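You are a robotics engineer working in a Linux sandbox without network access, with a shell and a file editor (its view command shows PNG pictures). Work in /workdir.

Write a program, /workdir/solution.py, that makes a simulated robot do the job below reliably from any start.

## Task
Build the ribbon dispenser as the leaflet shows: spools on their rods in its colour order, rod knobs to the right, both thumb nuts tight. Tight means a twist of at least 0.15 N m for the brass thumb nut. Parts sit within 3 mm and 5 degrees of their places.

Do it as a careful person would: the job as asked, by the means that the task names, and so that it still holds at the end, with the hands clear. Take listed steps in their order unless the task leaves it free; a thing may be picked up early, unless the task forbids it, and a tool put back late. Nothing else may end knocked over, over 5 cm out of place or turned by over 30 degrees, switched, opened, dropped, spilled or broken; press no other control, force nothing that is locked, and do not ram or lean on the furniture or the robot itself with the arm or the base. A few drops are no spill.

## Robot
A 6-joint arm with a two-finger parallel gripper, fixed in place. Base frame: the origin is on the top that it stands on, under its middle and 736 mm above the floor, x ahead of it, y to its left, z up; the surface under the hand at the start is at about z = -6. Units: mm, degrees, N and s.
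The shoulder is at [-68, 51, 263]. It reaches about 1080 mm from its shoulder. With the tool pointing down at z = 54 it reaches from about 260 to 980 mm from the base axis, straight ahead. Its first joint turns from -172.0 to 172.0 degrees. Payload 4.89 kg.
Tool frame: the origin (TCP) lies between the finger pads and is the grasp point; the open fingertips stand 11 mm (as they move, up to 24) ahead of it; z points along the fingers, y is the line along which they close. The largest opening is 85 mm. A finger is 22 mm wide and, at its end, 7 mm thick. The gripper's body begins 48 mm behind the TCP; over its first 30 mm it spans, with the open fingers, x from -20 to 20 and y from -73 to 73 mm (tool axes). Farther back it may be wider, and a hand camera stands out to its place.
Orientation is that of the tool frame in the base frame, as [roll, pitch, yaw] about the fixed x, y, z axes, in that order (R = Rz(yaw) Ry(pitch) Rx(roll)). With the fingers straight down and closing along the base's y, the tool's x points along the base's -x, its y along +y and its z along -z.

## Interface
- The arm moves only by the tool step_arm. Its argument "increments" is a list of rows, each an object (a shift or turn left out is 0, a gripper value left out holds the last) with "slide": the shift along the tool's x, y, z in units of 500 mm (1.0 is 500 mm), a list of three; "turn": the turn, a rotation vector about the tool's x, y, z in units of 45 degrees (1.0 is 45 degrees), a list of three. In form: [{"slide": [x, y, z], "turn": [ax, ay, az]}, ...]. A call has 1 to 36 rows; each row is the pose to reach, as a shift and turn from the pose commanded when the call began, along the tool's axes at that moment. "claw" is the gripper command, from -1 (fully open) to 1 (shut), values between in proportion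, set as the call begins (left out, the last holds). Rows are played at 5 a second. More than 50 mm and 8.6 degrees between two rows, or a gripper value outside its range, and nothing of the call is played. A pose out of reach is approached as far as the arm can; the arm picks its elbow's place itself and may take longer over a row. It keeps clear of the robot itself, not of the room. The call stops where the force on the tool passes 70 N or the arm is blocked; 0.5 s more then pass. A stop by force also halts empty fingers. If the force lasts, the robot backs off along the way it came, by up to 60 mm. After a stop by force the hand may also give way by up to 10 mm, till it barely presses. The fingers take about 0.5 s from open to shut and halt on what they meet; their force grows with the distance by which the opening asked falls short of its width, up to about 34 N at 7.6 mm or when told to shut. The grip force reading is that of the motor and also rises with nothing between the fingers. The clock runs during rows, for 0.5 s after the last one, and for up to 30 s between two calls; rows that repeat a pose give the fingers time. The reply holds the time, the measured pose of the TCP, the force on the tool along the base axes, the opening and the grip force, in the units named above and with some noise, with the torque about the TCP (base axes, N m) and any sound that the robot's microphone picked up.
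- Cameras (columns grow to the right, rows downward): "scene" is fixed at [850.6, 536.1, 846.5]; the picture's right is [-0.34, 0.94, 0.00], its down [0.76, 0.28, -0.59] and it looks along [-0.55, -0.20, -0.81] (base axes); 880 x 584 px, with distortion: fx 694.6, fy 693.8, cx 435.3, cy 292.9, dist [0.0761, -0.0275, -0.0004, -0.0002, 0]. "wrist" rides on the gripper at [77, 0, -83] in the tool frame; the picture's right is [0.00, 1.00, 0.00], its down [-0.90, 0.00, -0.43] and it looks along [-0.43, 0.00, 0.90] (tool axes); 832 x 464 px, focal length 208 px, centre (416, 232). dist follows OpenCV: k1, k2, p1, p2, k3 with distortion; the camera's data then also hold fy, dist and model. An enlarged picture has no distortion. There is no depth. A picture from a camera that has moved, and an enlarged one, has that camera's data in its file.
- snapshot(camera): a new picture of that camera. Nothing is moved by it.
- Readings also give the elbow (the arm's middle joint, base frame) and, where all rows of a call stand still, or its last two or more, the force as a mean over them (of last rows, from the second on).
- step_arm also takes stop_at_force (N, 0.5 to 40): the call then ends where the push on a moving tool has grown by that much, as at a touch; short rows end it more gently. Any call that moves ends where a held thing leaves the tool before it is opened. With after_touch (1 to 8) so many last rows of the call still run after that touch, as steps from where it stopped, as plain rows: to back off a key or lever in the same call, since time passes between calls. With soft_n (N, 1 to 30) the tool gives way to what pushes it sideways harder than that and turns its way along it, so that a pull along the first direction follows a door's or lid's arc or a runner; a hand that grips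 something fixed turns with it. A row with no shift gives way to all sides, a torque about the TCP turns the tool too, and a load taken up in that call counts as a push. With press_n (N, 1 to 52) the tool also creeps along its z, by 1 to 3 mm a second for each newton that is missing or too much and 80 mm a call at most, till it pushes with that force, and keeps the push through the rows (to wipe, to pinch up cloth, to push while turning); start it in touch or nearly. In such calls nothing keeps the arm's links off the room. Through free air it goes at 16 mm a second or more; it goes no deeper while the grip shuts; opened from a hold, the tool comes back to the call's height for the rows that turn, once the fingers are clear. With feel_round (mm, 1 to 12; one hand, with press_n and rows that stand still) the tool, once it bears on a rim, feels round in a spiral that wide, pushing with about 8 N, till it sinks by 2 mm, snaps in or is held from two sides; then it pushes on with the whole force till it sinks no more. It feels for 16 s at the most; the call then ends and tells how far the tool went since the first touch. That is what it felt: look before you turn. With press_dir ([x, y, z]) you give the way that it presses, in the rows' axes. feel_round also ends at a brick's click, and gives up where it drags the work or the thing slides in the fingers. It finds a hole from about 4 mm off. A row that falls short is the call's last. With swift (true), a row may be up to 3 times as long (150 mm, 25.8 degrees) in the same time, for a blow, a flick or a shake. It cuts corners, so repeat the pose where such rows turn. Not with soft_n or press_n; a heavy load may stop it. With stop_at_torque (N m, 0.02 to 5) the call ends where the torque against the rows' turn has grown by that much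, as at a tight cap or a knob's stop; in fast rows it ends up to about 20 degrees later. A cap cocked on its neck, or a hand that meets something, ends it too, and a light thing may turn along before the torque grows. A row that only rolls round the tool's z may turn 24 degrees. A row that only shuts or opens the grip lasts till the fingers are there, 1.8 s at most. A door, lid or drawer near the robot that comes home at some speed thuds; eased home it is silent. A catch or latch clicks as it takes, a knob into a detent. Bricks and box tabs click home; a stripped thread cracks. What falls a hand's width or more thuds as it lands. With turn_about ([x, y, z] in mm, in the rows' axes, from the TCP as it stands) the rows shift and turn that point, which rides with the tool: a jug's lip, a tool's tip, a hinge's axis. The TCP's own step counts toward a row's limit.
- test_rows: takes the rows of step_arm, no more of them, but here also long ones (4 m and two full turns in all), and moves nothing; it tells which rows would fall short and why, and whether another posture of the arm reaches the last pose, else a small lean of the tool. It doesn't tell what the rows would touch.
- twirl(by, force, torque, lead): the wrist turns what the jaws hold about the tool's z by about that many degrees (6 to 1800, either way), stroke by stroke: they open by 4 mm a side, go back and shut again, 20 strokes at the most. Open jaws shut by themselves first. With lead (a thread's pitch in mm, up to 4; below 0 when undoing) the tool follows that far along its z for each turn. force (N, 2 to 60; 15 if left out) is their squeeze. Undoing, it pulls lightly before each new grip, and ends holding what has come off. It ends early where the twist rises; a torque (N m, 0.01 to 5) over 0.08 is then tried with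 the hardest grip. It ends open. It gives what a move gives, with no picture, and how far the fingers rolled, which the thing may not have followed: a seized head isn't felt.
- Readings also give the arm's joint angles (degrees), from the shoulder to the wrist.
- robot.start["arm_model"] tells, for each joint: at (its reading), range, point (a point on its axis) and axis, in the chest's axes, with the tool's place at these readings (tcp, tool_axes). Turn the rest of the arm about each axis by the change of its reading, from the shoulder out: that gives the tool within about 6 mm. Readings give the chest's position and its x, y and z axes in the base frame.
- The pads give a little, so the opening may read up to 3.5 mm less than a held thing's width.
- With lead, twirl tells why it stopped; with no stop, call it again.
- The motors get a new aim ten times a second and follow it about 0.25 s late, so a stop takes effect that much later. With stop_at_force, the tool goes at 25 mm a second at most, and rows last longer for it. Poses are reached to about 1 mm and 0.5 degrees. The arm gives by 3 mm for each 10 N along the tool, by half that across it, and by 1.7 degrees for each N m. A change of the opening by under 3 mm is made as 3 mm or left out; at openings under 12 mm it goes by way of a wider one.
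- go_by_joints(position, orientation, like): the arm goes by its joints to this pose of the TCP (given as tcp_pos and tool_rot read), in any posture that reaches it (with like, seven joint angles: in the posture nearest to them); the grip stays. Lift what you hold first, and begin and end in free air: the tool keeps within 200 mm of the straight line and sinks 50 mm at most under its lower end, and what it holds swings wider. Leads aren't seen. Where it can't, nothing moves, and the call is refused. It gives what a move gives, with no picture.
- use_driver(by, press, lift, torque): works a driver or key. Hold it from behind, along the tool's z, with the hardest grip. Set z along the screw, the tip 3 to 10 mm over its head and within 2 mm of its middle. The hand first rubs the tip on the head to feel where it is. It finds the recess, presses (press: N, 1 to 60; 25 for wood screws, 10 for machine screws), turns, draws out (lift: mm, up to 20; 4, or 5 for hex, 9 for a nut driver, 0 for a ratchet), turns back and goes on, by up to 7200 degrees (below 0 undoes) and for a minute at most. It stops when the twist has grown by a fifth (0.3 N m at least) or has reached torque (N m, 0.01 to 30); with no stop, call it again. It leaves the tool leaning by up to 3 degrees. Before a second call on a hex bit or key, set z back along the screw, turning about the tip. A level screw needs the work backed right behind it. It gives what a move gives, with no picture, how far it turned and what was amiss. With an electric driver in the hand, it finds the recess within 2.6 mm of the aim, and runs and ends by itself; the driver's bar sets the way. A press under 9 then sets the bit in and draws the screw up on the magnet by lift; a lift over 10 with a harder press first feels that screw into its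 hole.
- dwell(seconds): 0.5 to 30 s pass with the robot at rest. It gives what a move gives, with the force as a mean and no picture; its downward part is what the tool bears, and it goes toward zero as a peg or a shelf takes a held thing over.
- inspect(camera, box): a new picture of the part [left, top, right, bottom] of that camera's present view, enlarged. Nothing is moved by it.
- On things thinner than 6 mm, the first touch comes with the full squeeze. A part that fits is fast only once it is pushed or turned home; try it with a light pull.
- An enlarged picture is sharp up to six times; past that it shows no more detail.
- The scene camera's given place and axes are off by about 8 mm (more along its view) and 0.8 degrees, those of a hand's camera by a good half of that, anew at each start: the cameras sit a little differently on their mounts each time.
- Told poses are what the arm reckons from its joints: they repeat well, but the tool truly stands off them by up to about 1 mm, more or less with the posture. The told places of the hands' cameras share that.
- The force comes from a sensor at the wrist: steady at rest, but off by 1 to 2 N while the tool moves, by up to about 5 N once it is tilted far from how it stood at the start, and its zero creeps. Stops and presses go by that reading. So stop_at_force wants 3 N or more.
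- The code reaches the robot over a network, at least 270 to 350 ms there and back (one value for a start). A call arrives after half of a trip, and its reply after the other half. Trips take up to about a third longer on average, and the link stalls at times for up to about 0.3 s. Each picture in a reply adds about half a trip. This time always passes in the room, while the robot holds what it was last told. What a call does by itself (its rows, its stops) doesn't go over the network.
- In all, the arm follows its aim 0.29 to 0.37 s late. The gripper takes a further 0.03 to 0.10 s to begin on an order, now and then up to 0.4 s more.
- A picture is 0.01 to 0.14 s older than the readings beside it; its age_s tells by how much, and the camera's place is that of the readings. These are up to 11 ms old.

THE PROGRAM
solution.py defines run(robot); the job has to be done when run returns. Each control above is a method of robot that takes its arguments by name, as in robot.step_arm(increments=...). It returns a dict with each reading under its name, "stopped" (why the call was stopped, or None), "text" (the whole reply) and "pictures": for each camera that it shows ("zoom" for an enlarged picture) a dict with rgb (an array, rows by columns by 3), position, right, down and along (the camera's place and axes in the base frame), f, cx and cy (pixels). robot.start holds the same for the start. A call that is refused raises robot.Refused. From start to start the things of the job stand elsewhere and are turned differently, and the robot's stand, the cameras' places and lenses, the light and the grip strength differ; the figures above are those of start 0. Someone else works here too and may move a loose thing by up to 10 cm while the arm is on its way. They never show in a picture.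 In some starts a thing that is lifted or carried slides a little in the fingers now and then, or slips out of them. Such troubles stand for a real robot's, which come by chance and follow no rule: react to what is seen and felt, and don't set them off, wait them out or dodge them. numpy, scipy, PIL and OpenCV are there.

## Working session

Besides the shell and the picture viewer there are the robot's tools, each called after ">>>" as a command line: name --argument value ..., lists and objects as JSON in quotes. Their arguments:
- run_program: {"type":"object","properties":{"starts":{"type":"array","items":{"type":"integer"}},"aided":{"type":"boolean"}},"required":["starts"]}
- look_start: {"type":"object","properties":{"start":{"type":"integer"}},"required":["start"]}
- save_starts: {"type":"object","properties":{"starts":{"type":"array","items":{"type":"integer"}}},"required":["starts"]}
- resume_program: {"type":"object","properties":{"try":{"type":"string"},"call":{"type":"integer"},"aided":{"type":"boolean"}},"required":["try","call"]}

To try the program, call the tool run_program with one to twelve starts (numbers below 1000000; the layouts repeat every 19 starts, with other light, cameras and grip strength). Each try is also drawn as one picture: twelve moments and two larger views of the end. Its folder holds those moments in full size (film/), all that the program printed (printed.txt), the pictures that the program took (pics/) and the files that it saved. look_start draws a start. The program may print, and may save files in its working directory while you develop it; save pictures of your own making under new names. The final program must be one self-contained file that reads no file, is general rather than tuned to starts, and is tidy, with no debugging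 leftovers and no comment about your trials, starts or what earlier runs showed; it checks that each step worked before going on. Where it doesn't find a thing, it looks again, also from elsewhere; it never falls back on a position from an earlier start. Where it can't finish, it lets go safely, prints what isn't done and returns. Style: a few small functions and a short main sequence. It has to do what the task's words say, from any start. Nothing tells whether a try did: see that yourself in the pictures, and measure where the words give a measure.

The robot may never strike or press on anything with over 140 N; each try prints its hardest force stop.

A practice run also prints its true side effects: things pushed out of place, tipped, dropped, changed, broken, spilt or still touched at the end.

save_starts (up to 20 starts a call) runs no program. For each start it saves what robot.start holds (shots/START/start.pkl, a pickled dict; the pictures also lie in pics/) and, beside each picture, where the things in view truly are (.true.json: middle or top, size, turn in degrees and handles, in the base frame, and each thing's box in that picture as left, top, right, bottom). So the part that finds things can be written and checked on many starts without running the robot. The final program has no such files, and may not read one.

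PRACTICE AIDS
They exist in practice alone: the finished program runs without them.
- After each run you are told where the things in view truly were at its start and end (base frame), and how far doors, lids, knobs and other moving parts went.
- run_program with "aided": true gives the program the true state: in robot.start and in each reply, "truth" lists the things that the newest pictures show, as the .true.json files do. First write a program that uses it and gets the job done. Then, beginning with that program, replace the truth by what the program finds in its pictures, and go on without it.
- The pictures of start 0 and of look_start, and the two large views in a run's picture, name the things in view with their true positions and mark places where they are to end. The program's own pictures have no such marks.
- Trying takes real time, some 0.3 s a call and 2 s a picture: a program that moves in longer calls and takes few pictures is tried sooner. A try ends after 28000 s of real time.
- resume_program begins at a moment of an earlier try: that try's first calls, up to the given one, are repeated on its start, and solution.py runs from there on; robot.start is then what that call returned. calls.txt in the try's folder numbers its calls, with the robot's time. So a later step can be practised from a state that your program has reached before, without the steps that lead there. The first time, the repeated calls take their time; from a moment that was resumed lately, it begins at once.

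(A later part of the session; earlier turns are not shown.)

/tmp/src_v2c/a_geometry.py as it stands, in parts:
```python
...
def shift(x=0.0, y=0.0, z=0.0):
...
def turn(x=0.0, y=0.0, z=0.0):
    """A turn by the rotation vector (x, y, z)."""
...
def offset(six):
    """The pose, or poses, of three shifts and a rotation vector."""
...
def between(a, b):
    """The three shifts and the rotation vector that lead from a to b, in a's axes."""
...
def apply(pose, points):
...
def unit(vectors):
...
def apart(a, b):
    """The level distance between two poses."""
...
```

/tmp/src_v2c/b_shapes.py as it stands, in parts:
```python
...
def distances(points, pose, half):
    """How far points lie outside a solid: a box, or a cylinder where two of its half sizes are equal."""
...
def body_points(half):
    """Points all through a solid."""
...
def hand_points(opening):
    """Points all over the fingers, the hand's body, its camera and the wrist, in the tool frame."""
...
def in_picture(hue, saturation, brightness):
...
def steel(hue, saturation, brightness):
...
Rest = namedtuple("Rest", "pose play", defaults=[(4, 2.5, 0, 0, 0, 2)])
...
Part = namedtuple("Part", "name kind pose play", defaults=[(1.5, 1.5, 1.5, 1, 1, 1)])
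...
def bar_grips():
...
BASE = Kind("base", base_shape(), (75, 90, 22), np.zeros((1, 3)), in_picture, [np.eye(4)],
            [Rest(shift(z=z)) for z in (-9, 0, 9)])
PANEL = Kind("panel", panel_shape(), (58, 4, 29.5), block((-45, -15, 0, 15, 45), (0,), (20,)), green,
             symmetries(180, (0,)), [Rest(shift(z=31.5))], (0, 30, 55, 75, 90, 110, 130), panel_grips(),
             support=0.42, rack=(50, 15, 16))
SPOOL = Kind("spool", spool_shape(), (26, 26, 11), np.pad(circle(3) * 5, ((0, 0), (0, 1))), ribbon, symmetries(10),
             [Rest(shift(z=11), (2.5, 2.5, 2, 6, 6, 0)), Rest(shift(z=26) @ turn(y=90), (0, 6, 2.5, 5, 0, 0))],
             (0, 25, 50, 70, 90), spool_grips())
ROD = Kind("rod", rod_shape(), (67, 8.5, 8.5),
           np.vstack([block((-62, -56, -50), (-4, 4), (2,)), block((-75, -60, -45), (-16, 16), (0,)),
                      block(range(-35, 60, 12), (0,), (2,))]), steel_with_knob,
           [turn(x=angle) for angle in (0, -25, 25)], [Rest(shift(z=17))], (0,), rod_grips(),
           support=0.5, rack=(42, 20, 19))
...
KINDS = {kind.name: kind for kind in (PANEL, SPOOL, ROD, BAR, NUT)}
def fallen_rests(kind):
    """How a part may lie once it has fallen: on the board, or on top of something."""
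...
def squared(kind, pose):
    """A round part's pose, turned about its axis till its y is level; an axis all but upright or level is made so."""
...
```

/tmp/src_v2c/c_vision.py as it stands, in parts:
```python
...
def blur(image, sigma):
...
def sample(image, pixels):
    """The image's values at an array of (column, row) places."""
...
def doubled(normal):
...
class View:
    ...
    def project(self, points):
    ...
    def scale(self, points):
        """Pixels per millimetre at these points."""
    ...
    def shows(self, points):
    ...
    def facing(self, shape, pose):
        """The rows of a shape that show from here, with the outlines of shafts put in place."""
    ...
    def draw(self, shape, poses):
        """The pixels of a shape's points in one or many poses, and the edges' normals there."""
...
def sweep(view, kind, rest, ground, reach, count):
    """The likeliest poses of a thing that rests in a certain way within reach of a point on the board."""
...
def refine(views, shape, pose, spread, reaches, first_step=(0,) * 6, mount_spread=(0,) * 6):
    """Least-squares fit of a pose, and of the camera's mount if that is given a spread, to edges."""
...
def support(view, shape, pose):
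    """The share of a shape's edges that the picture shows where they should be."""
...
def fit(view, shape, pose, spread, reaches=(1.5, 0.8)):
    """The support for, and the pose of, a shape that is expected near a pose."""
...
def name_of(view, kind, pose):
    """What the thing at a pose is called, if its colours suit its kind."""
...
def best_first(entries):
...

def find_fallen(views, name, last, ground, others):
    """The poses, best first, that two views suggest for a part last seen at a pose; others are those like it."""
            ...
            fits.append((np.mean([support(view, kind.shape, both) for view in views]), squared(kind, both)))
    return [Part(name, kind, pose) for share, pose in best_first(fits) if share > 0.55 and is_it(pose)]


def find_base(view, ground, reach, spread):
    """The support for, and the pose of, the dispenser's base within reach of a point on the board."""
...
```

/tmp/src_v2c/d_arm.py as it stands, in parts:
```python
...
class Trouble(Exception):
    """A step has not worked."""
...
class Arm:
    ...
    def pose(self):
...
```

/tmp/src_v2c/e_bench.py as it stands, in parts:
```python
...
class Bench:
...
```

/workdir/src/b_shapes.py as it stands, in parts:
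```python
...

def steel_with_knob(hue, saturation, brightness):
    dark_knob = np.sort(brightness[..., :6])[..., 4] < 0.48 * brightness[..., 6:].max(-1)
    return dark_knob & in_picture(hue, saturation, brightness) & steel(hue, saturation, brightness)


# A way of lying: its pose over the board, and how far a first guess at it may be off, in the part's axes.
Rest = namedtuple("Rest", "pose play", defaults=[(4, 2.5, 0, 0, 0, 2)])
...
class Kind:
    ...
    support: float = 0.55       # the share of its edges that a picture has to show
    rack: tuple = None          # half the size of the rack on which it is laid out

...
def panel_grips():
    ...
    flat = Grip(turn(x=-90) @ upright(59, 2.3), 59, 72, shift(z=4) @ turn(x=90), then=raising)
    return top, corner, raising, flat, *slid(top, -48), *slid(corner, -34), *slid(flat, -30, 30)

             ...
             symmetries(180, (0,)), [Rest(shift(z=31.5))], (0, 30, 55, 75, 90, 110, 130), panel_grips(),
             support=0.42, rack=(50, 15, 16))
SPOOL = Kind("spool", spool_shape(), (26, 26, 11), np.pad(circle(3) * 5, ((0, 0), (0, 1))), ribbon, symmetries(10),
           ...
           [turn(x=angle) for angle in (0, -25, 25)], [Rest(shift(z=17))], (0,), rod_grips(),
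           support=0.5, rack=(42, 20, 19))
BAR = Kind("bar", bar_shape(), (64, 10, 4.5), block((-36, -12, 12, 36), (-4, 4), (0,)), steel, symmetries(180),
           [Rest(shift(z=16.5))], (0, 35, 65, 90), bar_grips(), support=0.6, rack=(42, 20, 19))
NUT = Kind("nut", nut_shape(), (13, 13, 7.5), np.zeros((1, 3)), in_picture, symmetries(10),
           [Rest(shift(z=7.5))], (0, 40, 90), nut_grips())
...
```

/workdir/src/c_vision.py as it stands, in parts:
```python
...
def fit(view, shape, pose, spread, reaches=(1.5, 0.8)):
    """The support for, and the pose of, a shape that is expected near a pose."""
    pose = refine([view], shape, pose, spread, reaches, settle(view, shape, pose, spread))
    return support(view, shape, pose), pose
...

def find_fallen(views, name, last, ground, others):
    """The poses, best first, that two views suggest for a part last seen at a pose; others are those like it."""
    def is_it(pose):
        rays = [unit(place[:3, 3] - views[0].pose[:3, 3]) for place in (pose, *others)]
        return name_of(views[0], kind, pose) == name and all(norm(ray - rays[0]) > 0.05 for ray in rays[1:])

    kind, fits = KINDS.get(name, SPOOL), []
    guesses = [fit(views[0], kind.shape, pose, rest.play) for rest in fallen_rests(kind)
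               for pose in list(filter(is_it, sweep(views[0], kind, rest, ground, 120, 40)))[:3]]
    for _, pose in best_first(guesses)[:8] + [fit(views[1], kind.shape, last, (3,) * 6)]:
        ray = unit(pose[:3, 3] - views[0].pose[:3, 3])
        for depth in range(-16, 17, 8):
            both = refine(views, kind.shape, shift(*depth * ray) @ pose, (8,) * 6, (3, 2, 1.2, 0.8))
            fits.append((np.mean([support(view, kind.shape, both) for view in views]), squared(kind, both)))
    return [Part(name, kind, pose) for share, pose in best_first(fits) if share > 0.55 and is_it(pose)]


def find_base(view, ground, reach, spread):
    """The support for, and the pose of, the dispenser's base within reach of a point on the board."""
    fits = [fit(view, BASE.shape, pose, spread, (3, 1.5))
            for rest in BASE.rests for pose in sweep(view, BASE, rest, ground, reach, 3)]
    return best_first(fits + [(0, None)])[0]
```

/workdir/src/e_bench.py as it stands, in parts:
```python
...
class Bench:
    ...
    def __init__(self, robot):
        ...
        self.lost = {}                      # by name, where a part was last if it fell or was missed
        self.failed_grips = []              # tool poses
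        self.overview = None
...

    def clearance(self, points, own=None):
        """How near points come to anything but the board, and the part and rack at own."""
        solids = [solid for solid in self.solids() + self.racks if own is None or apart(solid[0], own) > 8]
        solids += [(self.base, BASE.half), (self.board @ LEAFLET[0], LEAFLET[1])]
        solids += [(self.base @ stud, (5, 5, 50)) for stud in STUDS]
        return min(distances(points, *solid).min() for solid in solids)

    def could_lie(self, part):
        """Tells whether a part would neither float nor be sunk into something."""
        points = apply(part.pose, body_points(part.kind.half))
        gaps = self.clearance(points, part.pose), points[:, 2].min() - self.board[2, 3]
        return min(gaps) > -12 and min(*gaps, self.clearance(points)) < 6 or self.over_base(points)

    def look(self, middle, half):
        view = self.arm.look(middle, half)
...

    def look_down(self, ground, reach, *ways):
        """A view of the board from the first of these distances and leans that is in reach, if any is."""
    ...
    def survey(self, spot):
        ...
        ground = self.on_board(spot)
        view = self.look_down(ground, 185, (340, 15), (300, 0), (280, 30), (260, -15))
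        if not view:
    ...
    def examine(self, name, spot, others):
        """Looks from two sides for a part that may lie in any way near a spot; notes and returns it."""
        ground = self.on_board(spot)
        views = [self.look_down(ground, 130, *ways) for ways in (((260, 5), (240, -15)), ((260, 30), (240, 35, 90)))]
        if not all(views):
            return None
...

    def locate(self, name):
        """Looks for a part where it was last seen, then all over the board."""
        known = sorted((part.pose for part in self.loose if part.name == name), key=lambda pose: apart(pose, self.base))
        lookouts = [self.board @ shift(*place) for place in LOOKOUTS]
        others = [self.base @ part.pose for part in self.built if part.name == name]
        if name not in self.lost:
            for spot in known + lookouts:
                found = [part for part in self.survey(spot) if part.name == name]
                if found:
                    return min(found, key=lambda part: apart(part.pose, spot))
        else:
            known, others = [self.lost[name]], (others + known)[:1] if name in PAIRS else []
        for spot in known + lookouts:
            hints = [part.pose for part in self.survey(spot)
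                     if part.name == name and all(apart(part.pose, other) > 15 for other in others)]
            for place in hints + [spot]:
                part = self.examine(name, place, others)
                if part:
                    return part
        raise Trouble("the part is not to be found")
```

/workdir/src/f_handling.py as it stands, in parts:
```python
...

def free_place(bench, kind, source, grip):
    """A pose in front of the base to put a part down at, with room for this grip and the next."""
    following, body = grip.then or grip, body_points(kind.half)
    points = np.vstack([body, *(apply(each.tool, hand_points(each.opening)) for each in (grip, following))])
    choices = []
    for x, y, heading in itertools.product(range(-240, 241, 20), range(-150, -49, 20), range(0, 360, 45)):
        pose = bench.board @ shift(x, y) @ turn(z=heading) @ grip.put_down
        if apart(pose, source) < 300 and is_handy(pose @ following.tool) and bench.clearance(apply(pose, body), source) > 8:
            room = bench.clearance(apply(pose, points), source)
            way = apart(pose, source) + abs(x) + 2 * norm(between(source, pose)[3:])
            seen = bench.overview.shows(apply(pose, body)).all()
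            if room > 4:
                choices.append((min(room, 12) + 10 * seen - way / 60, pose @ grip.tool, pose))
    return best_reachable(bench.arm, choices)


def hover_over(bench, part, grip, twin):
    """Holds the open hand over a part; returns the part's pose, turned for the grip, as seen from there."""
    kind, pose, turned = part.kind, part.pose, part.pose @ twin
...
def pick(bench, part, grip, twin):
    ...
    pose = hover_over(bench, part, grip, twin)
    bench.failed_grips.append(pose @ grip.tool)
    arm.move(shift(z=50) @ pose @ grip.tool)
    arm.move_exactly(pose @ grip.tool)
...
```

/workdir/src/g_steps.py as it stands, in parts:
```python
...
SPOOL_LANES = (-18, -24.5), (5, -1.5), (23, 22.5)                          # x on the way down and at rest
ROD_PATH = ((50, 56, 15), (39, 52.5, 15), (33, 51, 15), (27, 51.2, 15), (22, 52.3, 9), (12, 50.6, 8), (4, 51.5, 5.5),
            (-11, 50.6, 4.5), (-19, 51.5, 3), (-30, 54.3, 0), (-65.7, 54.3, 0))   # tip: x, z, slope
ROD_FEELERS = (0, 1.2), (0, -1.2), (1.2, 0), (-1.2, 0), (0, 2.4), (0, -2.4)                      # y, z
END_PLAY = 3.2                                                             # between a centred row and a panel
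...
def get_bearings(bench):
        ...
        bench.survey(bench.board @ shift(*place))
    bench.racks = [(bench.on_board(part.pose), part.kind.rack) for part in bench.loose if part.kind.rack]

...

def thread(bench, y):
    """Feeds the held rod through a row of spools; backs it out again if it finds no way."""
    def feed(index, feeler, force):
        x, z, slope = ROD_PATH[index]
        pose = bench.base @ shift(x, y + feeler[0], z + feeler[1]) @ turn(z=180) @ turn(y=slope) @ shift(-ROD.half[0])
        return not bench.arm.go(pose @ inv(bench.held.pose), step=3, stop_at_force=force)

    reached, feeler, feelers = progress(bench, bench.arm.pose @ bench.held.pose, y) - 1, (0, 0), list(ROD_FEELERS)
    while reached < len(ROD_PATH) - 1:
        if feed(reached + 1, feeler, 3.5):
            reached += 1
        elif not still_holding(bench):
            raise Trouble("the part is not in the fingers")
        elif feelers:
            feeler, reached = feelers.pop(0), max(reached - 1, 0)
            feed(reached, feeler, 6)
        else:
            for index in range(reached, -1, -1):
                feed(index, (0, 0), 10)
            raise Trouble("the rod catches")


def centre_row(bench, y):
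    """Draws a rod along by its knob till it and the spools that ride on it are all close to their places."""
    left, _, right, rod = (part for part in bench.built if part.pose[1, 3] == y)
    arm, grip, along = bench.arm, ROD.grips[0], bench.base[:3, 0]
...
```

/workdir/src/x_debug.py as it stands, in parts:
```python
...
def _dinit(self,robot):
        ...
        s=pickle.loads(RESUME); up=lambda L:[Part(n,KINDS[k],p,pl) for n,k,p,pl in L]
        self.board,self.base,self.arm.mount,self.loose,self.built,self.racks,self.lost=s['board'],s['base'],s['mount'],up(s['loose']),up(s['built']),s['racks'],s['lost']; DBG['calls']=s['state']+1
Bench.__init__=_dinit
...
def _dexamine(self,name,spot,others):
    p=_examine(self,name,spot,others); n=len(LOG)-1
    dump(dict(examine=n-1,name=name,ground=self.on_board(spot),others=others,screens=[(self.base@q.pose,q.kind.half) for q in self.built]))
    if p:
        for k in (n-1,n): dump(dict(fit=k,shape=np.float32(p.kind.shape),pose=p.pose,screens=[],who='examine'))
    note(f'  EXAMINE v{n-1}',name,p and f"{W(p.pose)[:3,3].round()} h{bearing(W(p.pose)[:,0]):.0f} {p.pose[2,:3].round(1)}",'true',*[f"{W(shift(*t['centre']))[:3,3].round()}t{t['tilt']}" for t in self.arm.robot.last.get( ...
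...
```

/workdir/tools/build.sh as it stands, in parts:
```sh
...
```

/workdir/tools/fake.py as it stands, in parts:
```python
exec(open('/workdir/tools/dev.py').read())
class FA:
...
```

```bash
cd /workdir && cat > tools/exam.py <<'E'
# exam.py run view...: redo find_fallen on logged views
exec(open('/workdir/tools/dev.py').read())
import inspect as I
src=open('/workdir/src/c_vision.py').read(); i=src.index('def find_fallen'); j=src.index('def find_base')
exec(src[i:j].replace('    return [Part(name','    global FITS,GUESS,ISIT; FITS,GUESS,ISIT=best_first(fits),best_first(guesses),is_it\n    return [Part(name'))
L=load(sys.argv[1]); P=[p for p in L if 'rgb' in p]; ims=[]
for n in map(int,sys.argv[2:]):
    e=[p for p in L if p.get('examine')==n][0]; k=e.get('count',2); views=[mkview(P[n+i]) for i in range(k)]; T=P[n]['board']
    for v in views: v.screens=e['screens']
    t0=time.time(); r=find_fallen(views,e['name'],e.get('last',e['ground']),e['ground'][:3,3],e['others'])
    print(n,e['name'],len(r),f'{time.time()-t0:.0f}s true',[(apply(inv(T),t['centre']).round(),t['tilt']) for t in P[n]['truth'] or [] if e['name'] in t['name']])
    for s,p in GUESS[:3]: print('  guess',round(s,2),between(T,p).round())
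    kind=KINDS.get(e['name'],SPOOL)
    for s,p in FITS[:4]: print('  fit',round(s,2),between(T,p).round(),ISIT(p),[round(support(v,kind.shape,p),2) for v in views])
    p=r[0].pose if r else FITS[0][1]
    for v in views:
        im=np.pad(overlay(v,[(kind.shape,p)]),((160,160),(160,160),(0,0))); x,y=np.clip(v.project(p[:3,3]).astype(int),0,(831,463))+160; ims.append(im[y-150:y+150,x-160:x+160])
mont(ims,k*(2 if k==2 else 1))
E
python3 tools/exam.py 033_start0 71 73 145 147
```

```text
71 rod 4 5s true [(array([138.,  73.,   7.]), 92), (array([200.,  50.,  17.]), 90)]
  guess 0.55 [  75.  140.   35.   -7.   -0. -179.]
  guess 0.52 [ 155.  213.   57.   11.   -5. -100.]
  guess 0.51 [ 82. 141.  57.  13.   1. 178.]
  fit 0.7 [137.  72.   6.  -2.   0. 145.] True [np.float64(0.66), np.float64(0.77)]
  fit 0.69 [137.  72.   6.  -1.   0. 145.] True [np.float64(0.66), np.float64(0.77)]
  fit 0.58 [137.  73.  -2.   8.  -2. 146.] True [np.float64(0.5), np.float64(0.66)]
  fit 0.58 [136.  74.  -5.  -1.   0. 145.] True [np.float64(0.65), np.float64(0.51)]
73 rod 3 5s true [(array([138.,  73.,   7.]), 92), (array([200.,  50.,  17.]), 90)]
  guess 0.55 [135.  76.  20. -12.   4. 144.]
  guess 0.51 [131.  77.  36.   2.   0. 145.]
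  guess 0.5 [ 77. 157.  11.  14.  -2. 179.]
  fit 0.59 [136.  75.  17.  -3.   1. 145.] True [np.float64(0.53), np.float64(0.61)]
  fit 0.57 [136.  75.  17.  -2.   1. 145.] True [np.float64(0.48), np.float64(0.62)]
  fit 0.56 [136.  75.  17.  -3.   1. 145.] True [np.float64(0.48), np.float64(0.65)]
  fit 0.54 [139.  75.   7.  -4.   1. 145.] True [np.float64(0.49), np.float64(0.59)]
145 rod 4 5s true [(array([135.,  70.,   7.]), 92), (array([ 5., 48., 53.]), 90)]
  guess 0.55 [ 78. 142.  54.   8.   2. 177.]
  guess 0.46 [174. 135.  58.  -0.   3.  -1.]
  guess 0.44 [  73.  140.   34.  -11.   -1. -178.]
  fit 0.72 [135.  69.   7.  -2.   1. 144.] True [np.float64(0.61), np.float64(0.83)]
  fit 0.72 [135.  69.   7.  -2.   1. 144.] True [np.float64(0.6), np.float64(0.83)]
  fit 0.58 [136.  68.  -5.  -1.   0. 144.] True [np.float64(0.57), np.float64(0.59)]
  fit 0.58 [136.  68.  -5.  -1.   0. 144.] True [np.float64(0.56), np.float64(0.59)]
147 rod 2 5s true [(array([135.,  70.,   7.]), 92), (array([ 5., 48., 53.]), 90)]
  guess 0.52 [  58.  145.   22.   -6.   -1. -177.]
  guess 0.5 [153. 203.  58.  -4.   5.  77.]
  guess 0.49 [ 56. 155.  22.  -3.   1. 175.]
  fit 0.58 [129.  74.  -3.  -0.   0. 144.] True [np.float64(0.51), np.float64(0.64)]
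  fit 0.56 [128.  74.  -4.  -0.   0. 144.] True [np.float64(0.51), np.float64(0.61)]
  fit 0.54 [127.  75.   7.  -1.   0. 144.] True [np.float64(0.43), np.float64(0.66)]
  fit 0.54 [126.  75.   7.  -1.   0. 144.] True [np.float64(0.43), np.float64(0.65)]
```

View /tmp/m.png

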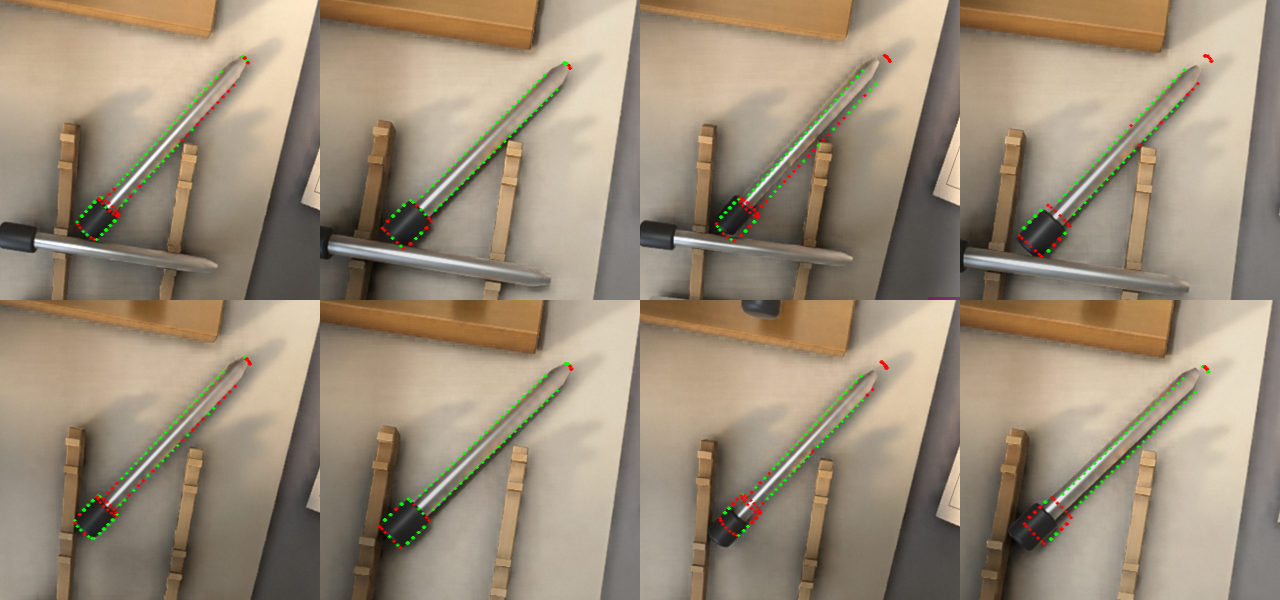

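```bash
cd /workdir && cat > /tmp/rail.py <<'E'
exec(open('/workdir/tools/dev.py').read())
L=load('032_start3'); P=[p for p in L if 'rgb' in p]
import re
d=open('/workdir/runs/032_start3/debug.txt').read()
n=int(re.findall(r'SURVEY v(\d+)',d[d.index('STEP fit_bar'):])[0]); m=int(re.findall(r'SURVEY v(\d+)',d[d.index('STEP fit_spool blue'):])[0])
ims=[]
for k,cx,z in ((n,200,12),(m,-170,16)):
    v=mkview(P[k]); T=P[k]['board']
    xs=np.arange(-110,110,.4)+cx; ys=np.arange(130,-20,-.4)
    pts=apply(T,np.dstack([*np.meshgrid(xs,ys),np.full((len(ys),len(xs)),z)]))
    im=sample(v.rgb,v.project(pts)).copy()
    for x in range(cx-100,cx+101,20): cv2.line(im,(int((x-xs[0])/.4),0),(int((x-xs[0])/.4),8),(255,0,0)); cv2.putText(im,str(x),(int((x-xs[0])/.4)-12,20),0,.35,(255,0,0))
    for y in range(0,121,10): cv2.line(im,(0,int((130-y)/.4)),(550,int((130-y)/.4)),(255,0,0)) if y%20==0 else 0; cv2.putText(im,str(y),(2,int((130-y)/.4)),0,.35,(255,0,0))
    ims.append(im)
mont(ims,2)
E
python3 /tmp/rail.py
cat > tools/bench_exam.py <<'E'
# bench_exam.py runs...: find_fallen on all logged examinations with the part in range
exec(open('/workdir/tools/dev.py').read())
from multiprocessing import Pool
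cv2.setNumThreads(1)
def one(run):
    L=load(run); P=[p for p in L if 'rgb' in p]; out=[]; seen=Counter()
    for e in (p for p in L if 'examine' in p):
        n=e['examine']; g=e['ground'][:3,3]; T=P[n]['board']
        tr=[np.array(t['centre']) for t in P[n]['truth'] or [] if e['name'] in t['name'].split() and all(norm(o[:3,3]-t['centre'])>8 for o in e['others']) and norm((t['centre']-g)[:2])<110]
        if not tr: continue
        key=(e['name'],*(tr[0]//10)); seen[key]+=1
        if seen[key]>3: continue
        views=[mkview(P[n+i]) for i in range(e.get('count',2))]
        for v in views: v.screens=e['screens']
        t0=time.time(); r=find_fallen(views,e['name'],e.get('last',e['ground']),g,e['others']); kind=KINDS.get(e['name'],SPOOL)
        err=[min(norm(q.pose[:3,3]-c) for c in tr) for q in r]
        out.append((n,e['name'],round(err[0],1) if r else None,round(np.mean([support(v,kind.shape,r[0].pose) for v in views]),2) if r else None,time.time()-t0))
    return run,out
with Pool(2) as pool:
    A=[]
    for run,out in pool.imap(one,sys.argv[1:]):
        A+=out; bad=[f'v{n} {k} {e} ({s})' for n,k,e,s,t in out if e is None or e>2.2]
        if bad: print(run,'; '.join(bad))
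    print(len(A),'good',sum(e is not None and e<=2.2 for n,k,e,s,t in A),'time',np.mean([a[4] for a in A]).round(1),'low good',sorted((s,k) for n,k,e,s,t in A if e is not None and e<=2.2)[:5])
E
time python3 tools/bench_exam.py $(ls runs | grep -E "^03[013]")
```

```text
031_start0 v101 red 4.1 (0.74); v106 red 2.5 (0.76); v172 bar 6.9 (0.68)
031_start4 v53 panel None (None); v85 panel None (None); v117 panel None (None)
031_start6 v53 panel None (None); v85 panel None (None); v117 panel None (None)
033_start0 v73 rod 10.8 (0.57); v78 rod 7.0 (0.71)
033_start6 v78 rod 18.6 (0.62); v85 rod 8.1 (0.82); v148 rod 5.1 (0.55); v152 rod 5.4 (0.62); v156 rod 7.6 (0.59)
60 good 44 time 8.5 low good [(np.float64(0.67), 'panel'), (np.float64(0.68), 'bar'), (np.float64(0.71), 'panel'), (np.float64(0.71), 'rod'), (np.float64(0.72), 'panel')]
real	4m55.883s
user	8m32.296s
sys	0m1.219s
```

View /tmp/m.png

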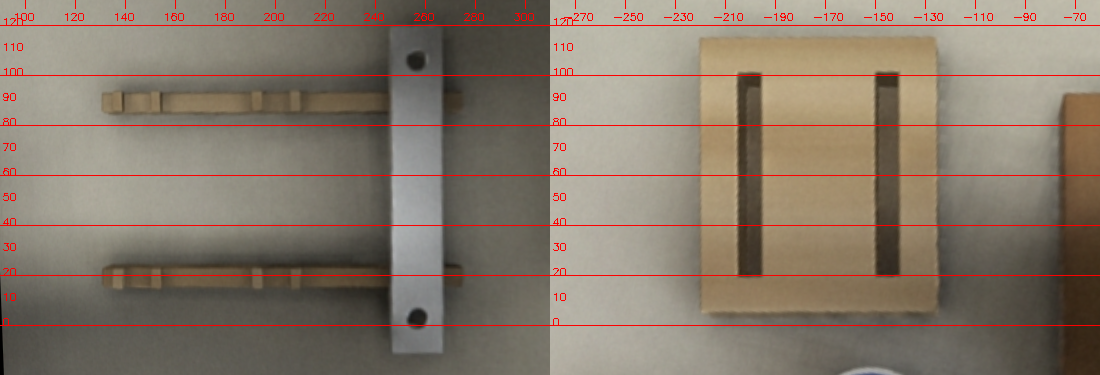

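```bash
cd /workdir && python3 - <<'E'
exec(open('tools/rep.py').read())
rep('''    rack: tuple = None          # half the size of the rack on which it is laid out''','''    rack: tuple = ()            # the blocks on which it is laid out: their x and half size''')
rep('support=0.42, rack=(50, 15, 16))','support=0.42, rack=[(0, (55, 22, 16))])')
rep('support=0.5, rack=(42, 20, 19))','support=0.5, rack=[(x, (4, 22, 17)) for x in (-31, 39)])')
rep('''[Rest(shift(z=16.5))], (0, 35, 65, 90), bar_grips(), support=0.6, rack=(42, 20, 19))''','''[Rest(shift(z=16.5))], (0, 35, 65, 90), bar_grips(),
           support=0.6, rack=[(x, (4, 22, 12)) for x in (-35, 35)])''')
rep('''    bench.racks = [(bench.on_board(part.pose), part.kind.rack) for part in bench.loose if part.kind.rack]''','''    bench.racks = [(bench.on_board(part.pose) @ shift(x), half) for part in bench.loose for x, half in part.kind.rack]''')
redef('clearance','''
    def clearance(self, points, own=None):
        """How near points come to anything but the board and the part at own."""
        solids = [solid for solid in self.solids() if own is None or apart(solid[0], own) > 8] + self.racks
        solids += [(self.base, BASE.half), (self.board @ LEAFLET[0], LEAFLET[1])]
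        solids += [(self.base @ stud, (5, 5, 50)) for stud in STUDS]
        return min(distances(points, *solid).min() for solid in solids)
''')
redef('could_lie','''
    def could_lie(self, part):
        """Tells whether a part would neither float nor be sunk into something."""
        points = apply(part.pose, body_points(part.kind.half))
        room, height = self.clearance(points, part.pose), points[:, 2].min() - self.board[2, 3]
        return height > -10 and room > (-20 if part.kind is PANEL else -8) and min(room, height) < 7
''')
redef('steel_with_knob','''
def steel_with_knob(hue, saturation, brightness):
    knob, beside, shaft = np.split(brightness, (6, 12), -1)
    dark = np.sort(knob)[..., 4] < np.minimum(0.48 * brightness.max(-1), 0.6 * shaft.max(-1))
    return dark & in_picture(hue, saturation, brightness) & steel(hue, saturation, brightness)
'''.replace('knob, beside, shaft = np.split(brightness, (6, 12), -1)','knob, shaft = brightness[..., :6], brightness[..., 12:]'))
rep('''    return top, corner, raising, flat, *slid''','''    mirrored = raising._replace(tool=turn(x=180) @ raising.tool)
    return top, corner, raising, mirrored, flat, *slid''')
redef('look_down','''
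    def views_of(self, ground, reach, *ways):
        """Yields views of the board from those of these distances, leans and swings that are free and in reach."""
        for goal in (gaze(ground, *way) for way in ways):
            if self.clearance(apply(goal, hand_points(85))) > -20 and self.arm.can_reach(goal):
                self.travel(goal, opening=85)
                yield self.arm.look(ground, (reach, reach, 0))
''')
rep('view = self.look_down(ground, 185, (340, 15), (300, 0), (280, 30), (260, -15))','view = next(self.views_of(ground, 185, (340, 15), (300, 0), (280, 30), (260, -15), (300, 30, -90)), None)')
rep('''        views = [self.look_down(ground, 130, *ways) for ways in (((260, 5), (240, -15)), ((260, 30), (240, 35, 90)))]
        if not all(views):''','''        ways = (250, 5), (250, 30), (230, 35, -90), (240, -15), (230, 35, 90), (230, 30, -45)
        views = list(itertools.islice(self.views_of(ground, 130, *ways), 3))
        if len(views) < 2:''')
rep('Looks from two sides for','Looks from several sides for')
redef('settle','''
def settle(views, shape, pose, spread):
    """The step from a pose that best covers edges, by random search; spread is in the axes of the pose."""
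    def cover(view, rows, poses, softness):
        pixels, normals = view.draw(rows, poses)
        return (sample(blur(view.field, softness * view.scale(pose[:3, 3])), pixels) * doubled(normals)).sum((1, 2))

    shown = [(view, rows) for view in views if len(rows := view.facing(shape, pose)) >= 8]
    if not shown:
        return np.zeros(6)
    random = np.random.default_rng(0)
    steps = random.normal(size=(1500, 6)) * spread
    for softness in (1.5, 1.0, 0.7, 0.5, 0.3):
        score = sum(cover(view, rows, pose @ offset(steps), softness) for view, rows in shown)
        best = steps[np.argsort(-score)[:20]]
        jitter = 0.6 * best.std(0) + 0.02 * np.array(spread)
        steps = np.vstack([best, best[random.integers(0, 10, 400)] + random.normal(size=(400, 6)) * jitter])
    return best[0]
''')
rep('settle(view, shape, pose, spread))','settle([view], shape, pose, spread))')
redef('find_fallen','''
def find_fallen(views, name, last, ground, others):
    """The poses, best first, that several views suggest for a part last seen at a pose; others are those like it."""
    def is_it(pose):
        rays = [unit(place[:3, 3] - views[0].pose[:3, 3]) for place in (pose, *others)]
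        distinct = all(norm(ray - rays[0]) > 0.05 for ray in rays[1:])
        return distinct and any(name_of(view, kind, pose) == name for view in views)

    def match_all(pose, reaches, first_step=(0,) * 6):
        pose = refine(views, kind.shape, pose, (8,) * 6, reaches, first_step)
        return np.mean([support(view, kind.shape, pose) for view in views]), squared(kind, pose)

    kind = KINDS.get(name, SPOOL)
    fits = [match_all(last, (1.5, 0.8), settle(views, kind.shape, last, (3,) * 6))]
    for view in views[0], views[-1]:
        guesses = [fit(view, kind.shape, pose, rest.play) for rest in fallen_rests(kind)
                   for pose in list(filter(is_it, sweep(view, kind, rest, ground, 120, 40)))[:2]]
        for _, pose in best_first(guesses)[:5]:
            ray = unit(pose[:3, 3] - view.pose[:3, 3])
            fits += [match_all(shift(*depth * ray) @ pose, (3, 2, 1.2, 0.8)) for depth in range(-16, 17, 8)]
    for _ in range(2):
        fits = [entry for entry in best_first(fits) if is_it(entry[1])]
        fits += [match_all(pose, (1.2, 0.8), settle(views, kind.shape, pose, (4,) * 6)) for _, pose in fits[:6]]
    return [Part(name, kind, pose) for share, pose in best_first(fits) if share > 0.55 and is_it(pose)]
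''')
rep('''    p=_examine(self,name,spot,others); n=len(LOG)-1
    dump(dict(examine=n-1,name=name,''','''    n0=len(LOG); p=_examine(self,name,spot,others); n=n0+1
    if len(LOG)<n0+2: note('  EXAMINE no views'); return p
    dump(dict(examine=n-1,count=len(LOG)-n0,last=spot,name=name,''')
rep('for k in (n-1,n): dump','for k in range(n0,len(LOG)): dump')
E
tools/build.sh; time python3 tools/bench_exam.py $(ls runs | grep -E "^03[013]")
```

```text
1541 solution.py
031_start0 v101 red 4.1 (0.74); v106 red 2.5 (0.76)
031_start4 v53 panel 148.6 (0.62); v85 panel None (None); v117 panel None (None)
031_start6 v53 panel None (None); v85 panel None (None); v117 panel None (None)
033_start0 v71 rod 9.0 (0.58); v78 rod 6.3 (0.72)
033_start6 v85 rod 8.1 (0.82); v148 rod 5.1 (0.55); v152 rod 5.4 (0.62); v156 rod 7.6 (0.59)
60 good 46 time 15.6 low good [(np.float64(0.68), 'panel'), (np.float64(0.68), 'rod'), (np.float64(0.69), 'bar'), (np.float64(0.71), 'bar'), (np.float64(0.71), 'panel')]
real	8m59.281s
user	15m35.318s
sys	0m3.970s
```

```bash
cd /workdir && python3 - <<'E'
exec(open('tools/rep.py').read())
rep('''        self.failed_grips = []  ''','''        self.upset = set()                  # the names of parts that may no longer lie as they were laid out
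        self.failed_grips = []  ''')
redef('locate','''
    def locate(self, name):
        """Looks for a part where it was last seen, then all over the board."""
        known = sorted((part.pose for part in self.loose if part.name == name), key=lambda pose: apart(pose, self.base))
        others = [self.base @ part.pose for part in self.built if part.name == name]
        spots = known + [self.board @ shift(*place) for place in LOOKOUTS]
        if name in self.lost:
            spots, others = [self.lost[name]] + spots, (others + known)[:1] if name in PAIRS else []
            self.upset.add(name)
        for spot in [] if name in self.upset else spots:
            found = [part for part in self.survey(spot) if part.name == name]
            if found:
                return min(found, key=lambda part: apart(part.pose, spot))
        for spot in spots:
            hints = [part.pose for part in self.survey(spot)
                     if part.name == name and all(apart(part.pose, other) > 15 for other in others)]
            for place in hints + [spot]:
                part = self.examine(name, place, others)
                if part:
                    return part
        raise Trouble("the part is not to be found")
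''')
redef('free_place','''
def free_place(bench, kind, source, grip):
    """A pose on the board to put a part down at, with room for this grip and the next."""
    def way(pose):
        return apart(pose, source) + apart(pose, bench.base @ shift(y=-120)) + 2 * norm(between(source, pose)[3:])

    following, body = grip.then or grip, body_points(kind.half)
    points = np.vstack([body, *(apply(each.tool, hand_points(each.opening)) for each in (grip, following))])
    poses = [bench.board @ shift(x, y) @ turn(z=heading) @ grip.put_down
             for x in range(-300, 301, 20) for y in (*range(-150, -49, 20), 0, 50) for heading in range(0, 360, 45)]
    choices = []
    for pose in sorted(poses, key=way):
        if len(choices) < 80 and is_handy(pose @ grip.tool) and is_handy(pose @ following.tool):
            if bench.clearance(apply(pose, body), source) > 8 and (room := bench.clearance(apply(pose, points), source)) > 4:
                seen = bench.overview.shows(apply(pose, body)).all()
                choices.append((min(room, 12) + 10 * seen - way(pose) / 60, pose @ grip.tool, pose))
    return best_reachable(bench.arm, choices)
''')
rep('''ROD_FEELERS = (0, 1.2), (0, -1.2), (1.2, 0), (-1.2, 0), (0, 2.4), (0, -2.4)                      # y, z''','''ROD_FEELERS = (0, -1.5), (0, 1.5), (0, -3), (0, 3), (1.5, -0.5), (-1.5, -0.5), (0, 4.5), (0, -4.5)  # y, z''')
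rep('(12, 50.6, 8), (4, 51.5, 5.5),','(12, 50.2, 8), (4, 51, 5.5),')
rep('(-11, 50.6, 4.5), (-19, 51.5, 3)','(-11, 50.2, 4.5), (-19, 51.2, 3)')
redef('thread','''
def thread(bench, y):
    """Feeds the held rod through a row of spools; backs it out again if it finds no way."""
    def feed(index, feeler, force):
        x, z, slope = ROD_PATH[index]
        pose = bench.base @ shift(x, y + feeler[0], z + feeler[1]) @ turn(z=180) @ turn(y=slope) @ shift(-ROD.half[0])
        return not bench.arm.go(pose @ inv(bench.held.pose), step=3, stop_at_force=force)

    reached = farthest = progress(bench, bench.arm.pose @ bench.held.pose, y) - 1
    feeler, feelers = (0, 0), list(ROD_FEELERS)
    while reached < len(ROD_PATH) - 1:
        if feed(reached + 1, feeler, 3.5):
            reached += 1
            if reached > farthest + 1:
                farthest, feelers = reached, list(ROD_FEELERS)
        elif not still_holding(bench):
            raise Trouble("the part is not in the fingers")
        elif feelers:
            feeler, reached = feelers.pop(0), max(reached - 1, 0)
            feed(reached, feeler, 6)
        else:
            for index in range(reached, -1, -1):
                feed(index, (0, 0), 10)
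            raise Trouble("the rod catches")
''')
rep("self.racks,self.lost=s['board']","self.racks,self.lost=s['board']")
E
python3 - <<'E'
exec(open('/workdir/tools/fake.py').read())
b,L=fake('033_start4',50)
P=[p for p in L if 'rgb' in p]; b.overview=mkview(P[14]); del b.racks[2]
part=Part('panel',PANEL,b.lost['panel']); Wf=inv(b.board)
g,t=choose_grip(b,part,PANEL.grips,270); print([g is x for x in PANEL.grips])
for gg in (g,PANEL.grips[4]):
    t0=time.time(); print(between(b.board,free_place(b,PANEL,part.pose@t,gg)),time.time()-t0)
for part in b.loose:
    if part.kind is SPOOL:
        t0=time.time(); g,t=choose_grip(b,part,SPOOL.grips,135); t1=time.time(); print(part.name,between(b.board,part.pose)[:2],between(b.board,free_place(b,SPOOL,part.pose@t,g)),t1-t0,time.time()-t1)
E
```

```text
[False, False, False, False, False, False, False, False, True]
[-300.     50.      4.     84.92  -35.18  -35.18] 1.6292171478271484
[-300.     50.      4.     84.92  -35.18  -35.18] 1.7638437747955322
blue [-149.57  -90.4 ] [  40.   -150.     26.   -127.28    0.    127.28] 0.37583112716674805 2.2903096675872803
pink [-229.51  -59.57] [  40.   -150.     26.   -127.28    0.    127.28] 0.36530184745788574 2.3144137859344482
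teal [-147.54 -191.95] [  40.   -150.     26.   -127.28    0.    127.28] 0.3864140510559082 2.2531380653381348
yellow [ 104.53 -165.2 ] [  40.   -150.     26.   -127.28    0.    127.28] 0.366940975189209 1.750044345855713
purple [139.53 -74.92] [  40.   -150.     26.   -127.28    0.    127.28] 0.3673439025878906 1.8986585140228271
red [235.4  -75.09] [  40.   -150.     26.   -127.28    0.    127.28] 0.37790465354919434 1.6652042865753174
```

```bash
cd /workdir && python3 - <<'E'
exec(open('tools/rep.py').read())
redef('free_place','''
def free_place(bench, kind, source, grip):
    """A pose on the front of the board to put a part down at, with room for this grip and the next."""
    def way(pose):
        return apart(pose, source) + apart(pose, bench.base @ shift(y=-120)) + 2 * norm(between(source, pose)[3:])

    def is_free(pose):
        handy = all(is_handy(pose @ each.tool) for each in grips)
        return handy and bench.clearance(apply(pose, body), source) > 8 and room(pose) > 4

    def room(pose):
        return min(bench.clearance(apply(pose, points), source), 12)

    grips, body = (grip, grip.then or grip), body_points(kind.half)
    points = np.vstack([body, *(apply(each.tool, hand_points(each.opening)) for each in grips)])
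    poses = [bench.board @ shift(x, y) @ turn(z=heading) @ grip.put_down
             for x in range(-240, 321, 20) for y in range(-150, -49, 20) for heading in range(0, 360, 45)]
    choices = []
    for pose in itertools.islice(filter(is_free, sorted(poses, key=way)), 80):
        seen = bench.overview.shows(apply(pose, body)).all()
        choices.append((room(pose) + 10 * seen - way(pose) / 60, pose @ grip.tool, pose))
    return best_reachable(bench.arm, choices)
''')
rep('''    return best_reachable(bench.arm, choices)


def free_place''','''    grip, twin = best_reachable(bench.arm, choices)
    bench.failed_grips.append(part.pose @ twin @ grip.tool)
    return grip, twin


def free_place''')
rep('''    bench.failed_grips.append(pose @ grip.tool)
''','')
rep("self.failed_grips = []              # tool poses","self.failed_grips = []              # tool poses that were chosen but have not given a hold")
E
python3 tools/prep.py "CHANCE=dict(panel=.5,spool=.1,rod=1,bar=1,nut=1)" "MAXDROPS=1"
```

```text
1553 solution.py
```

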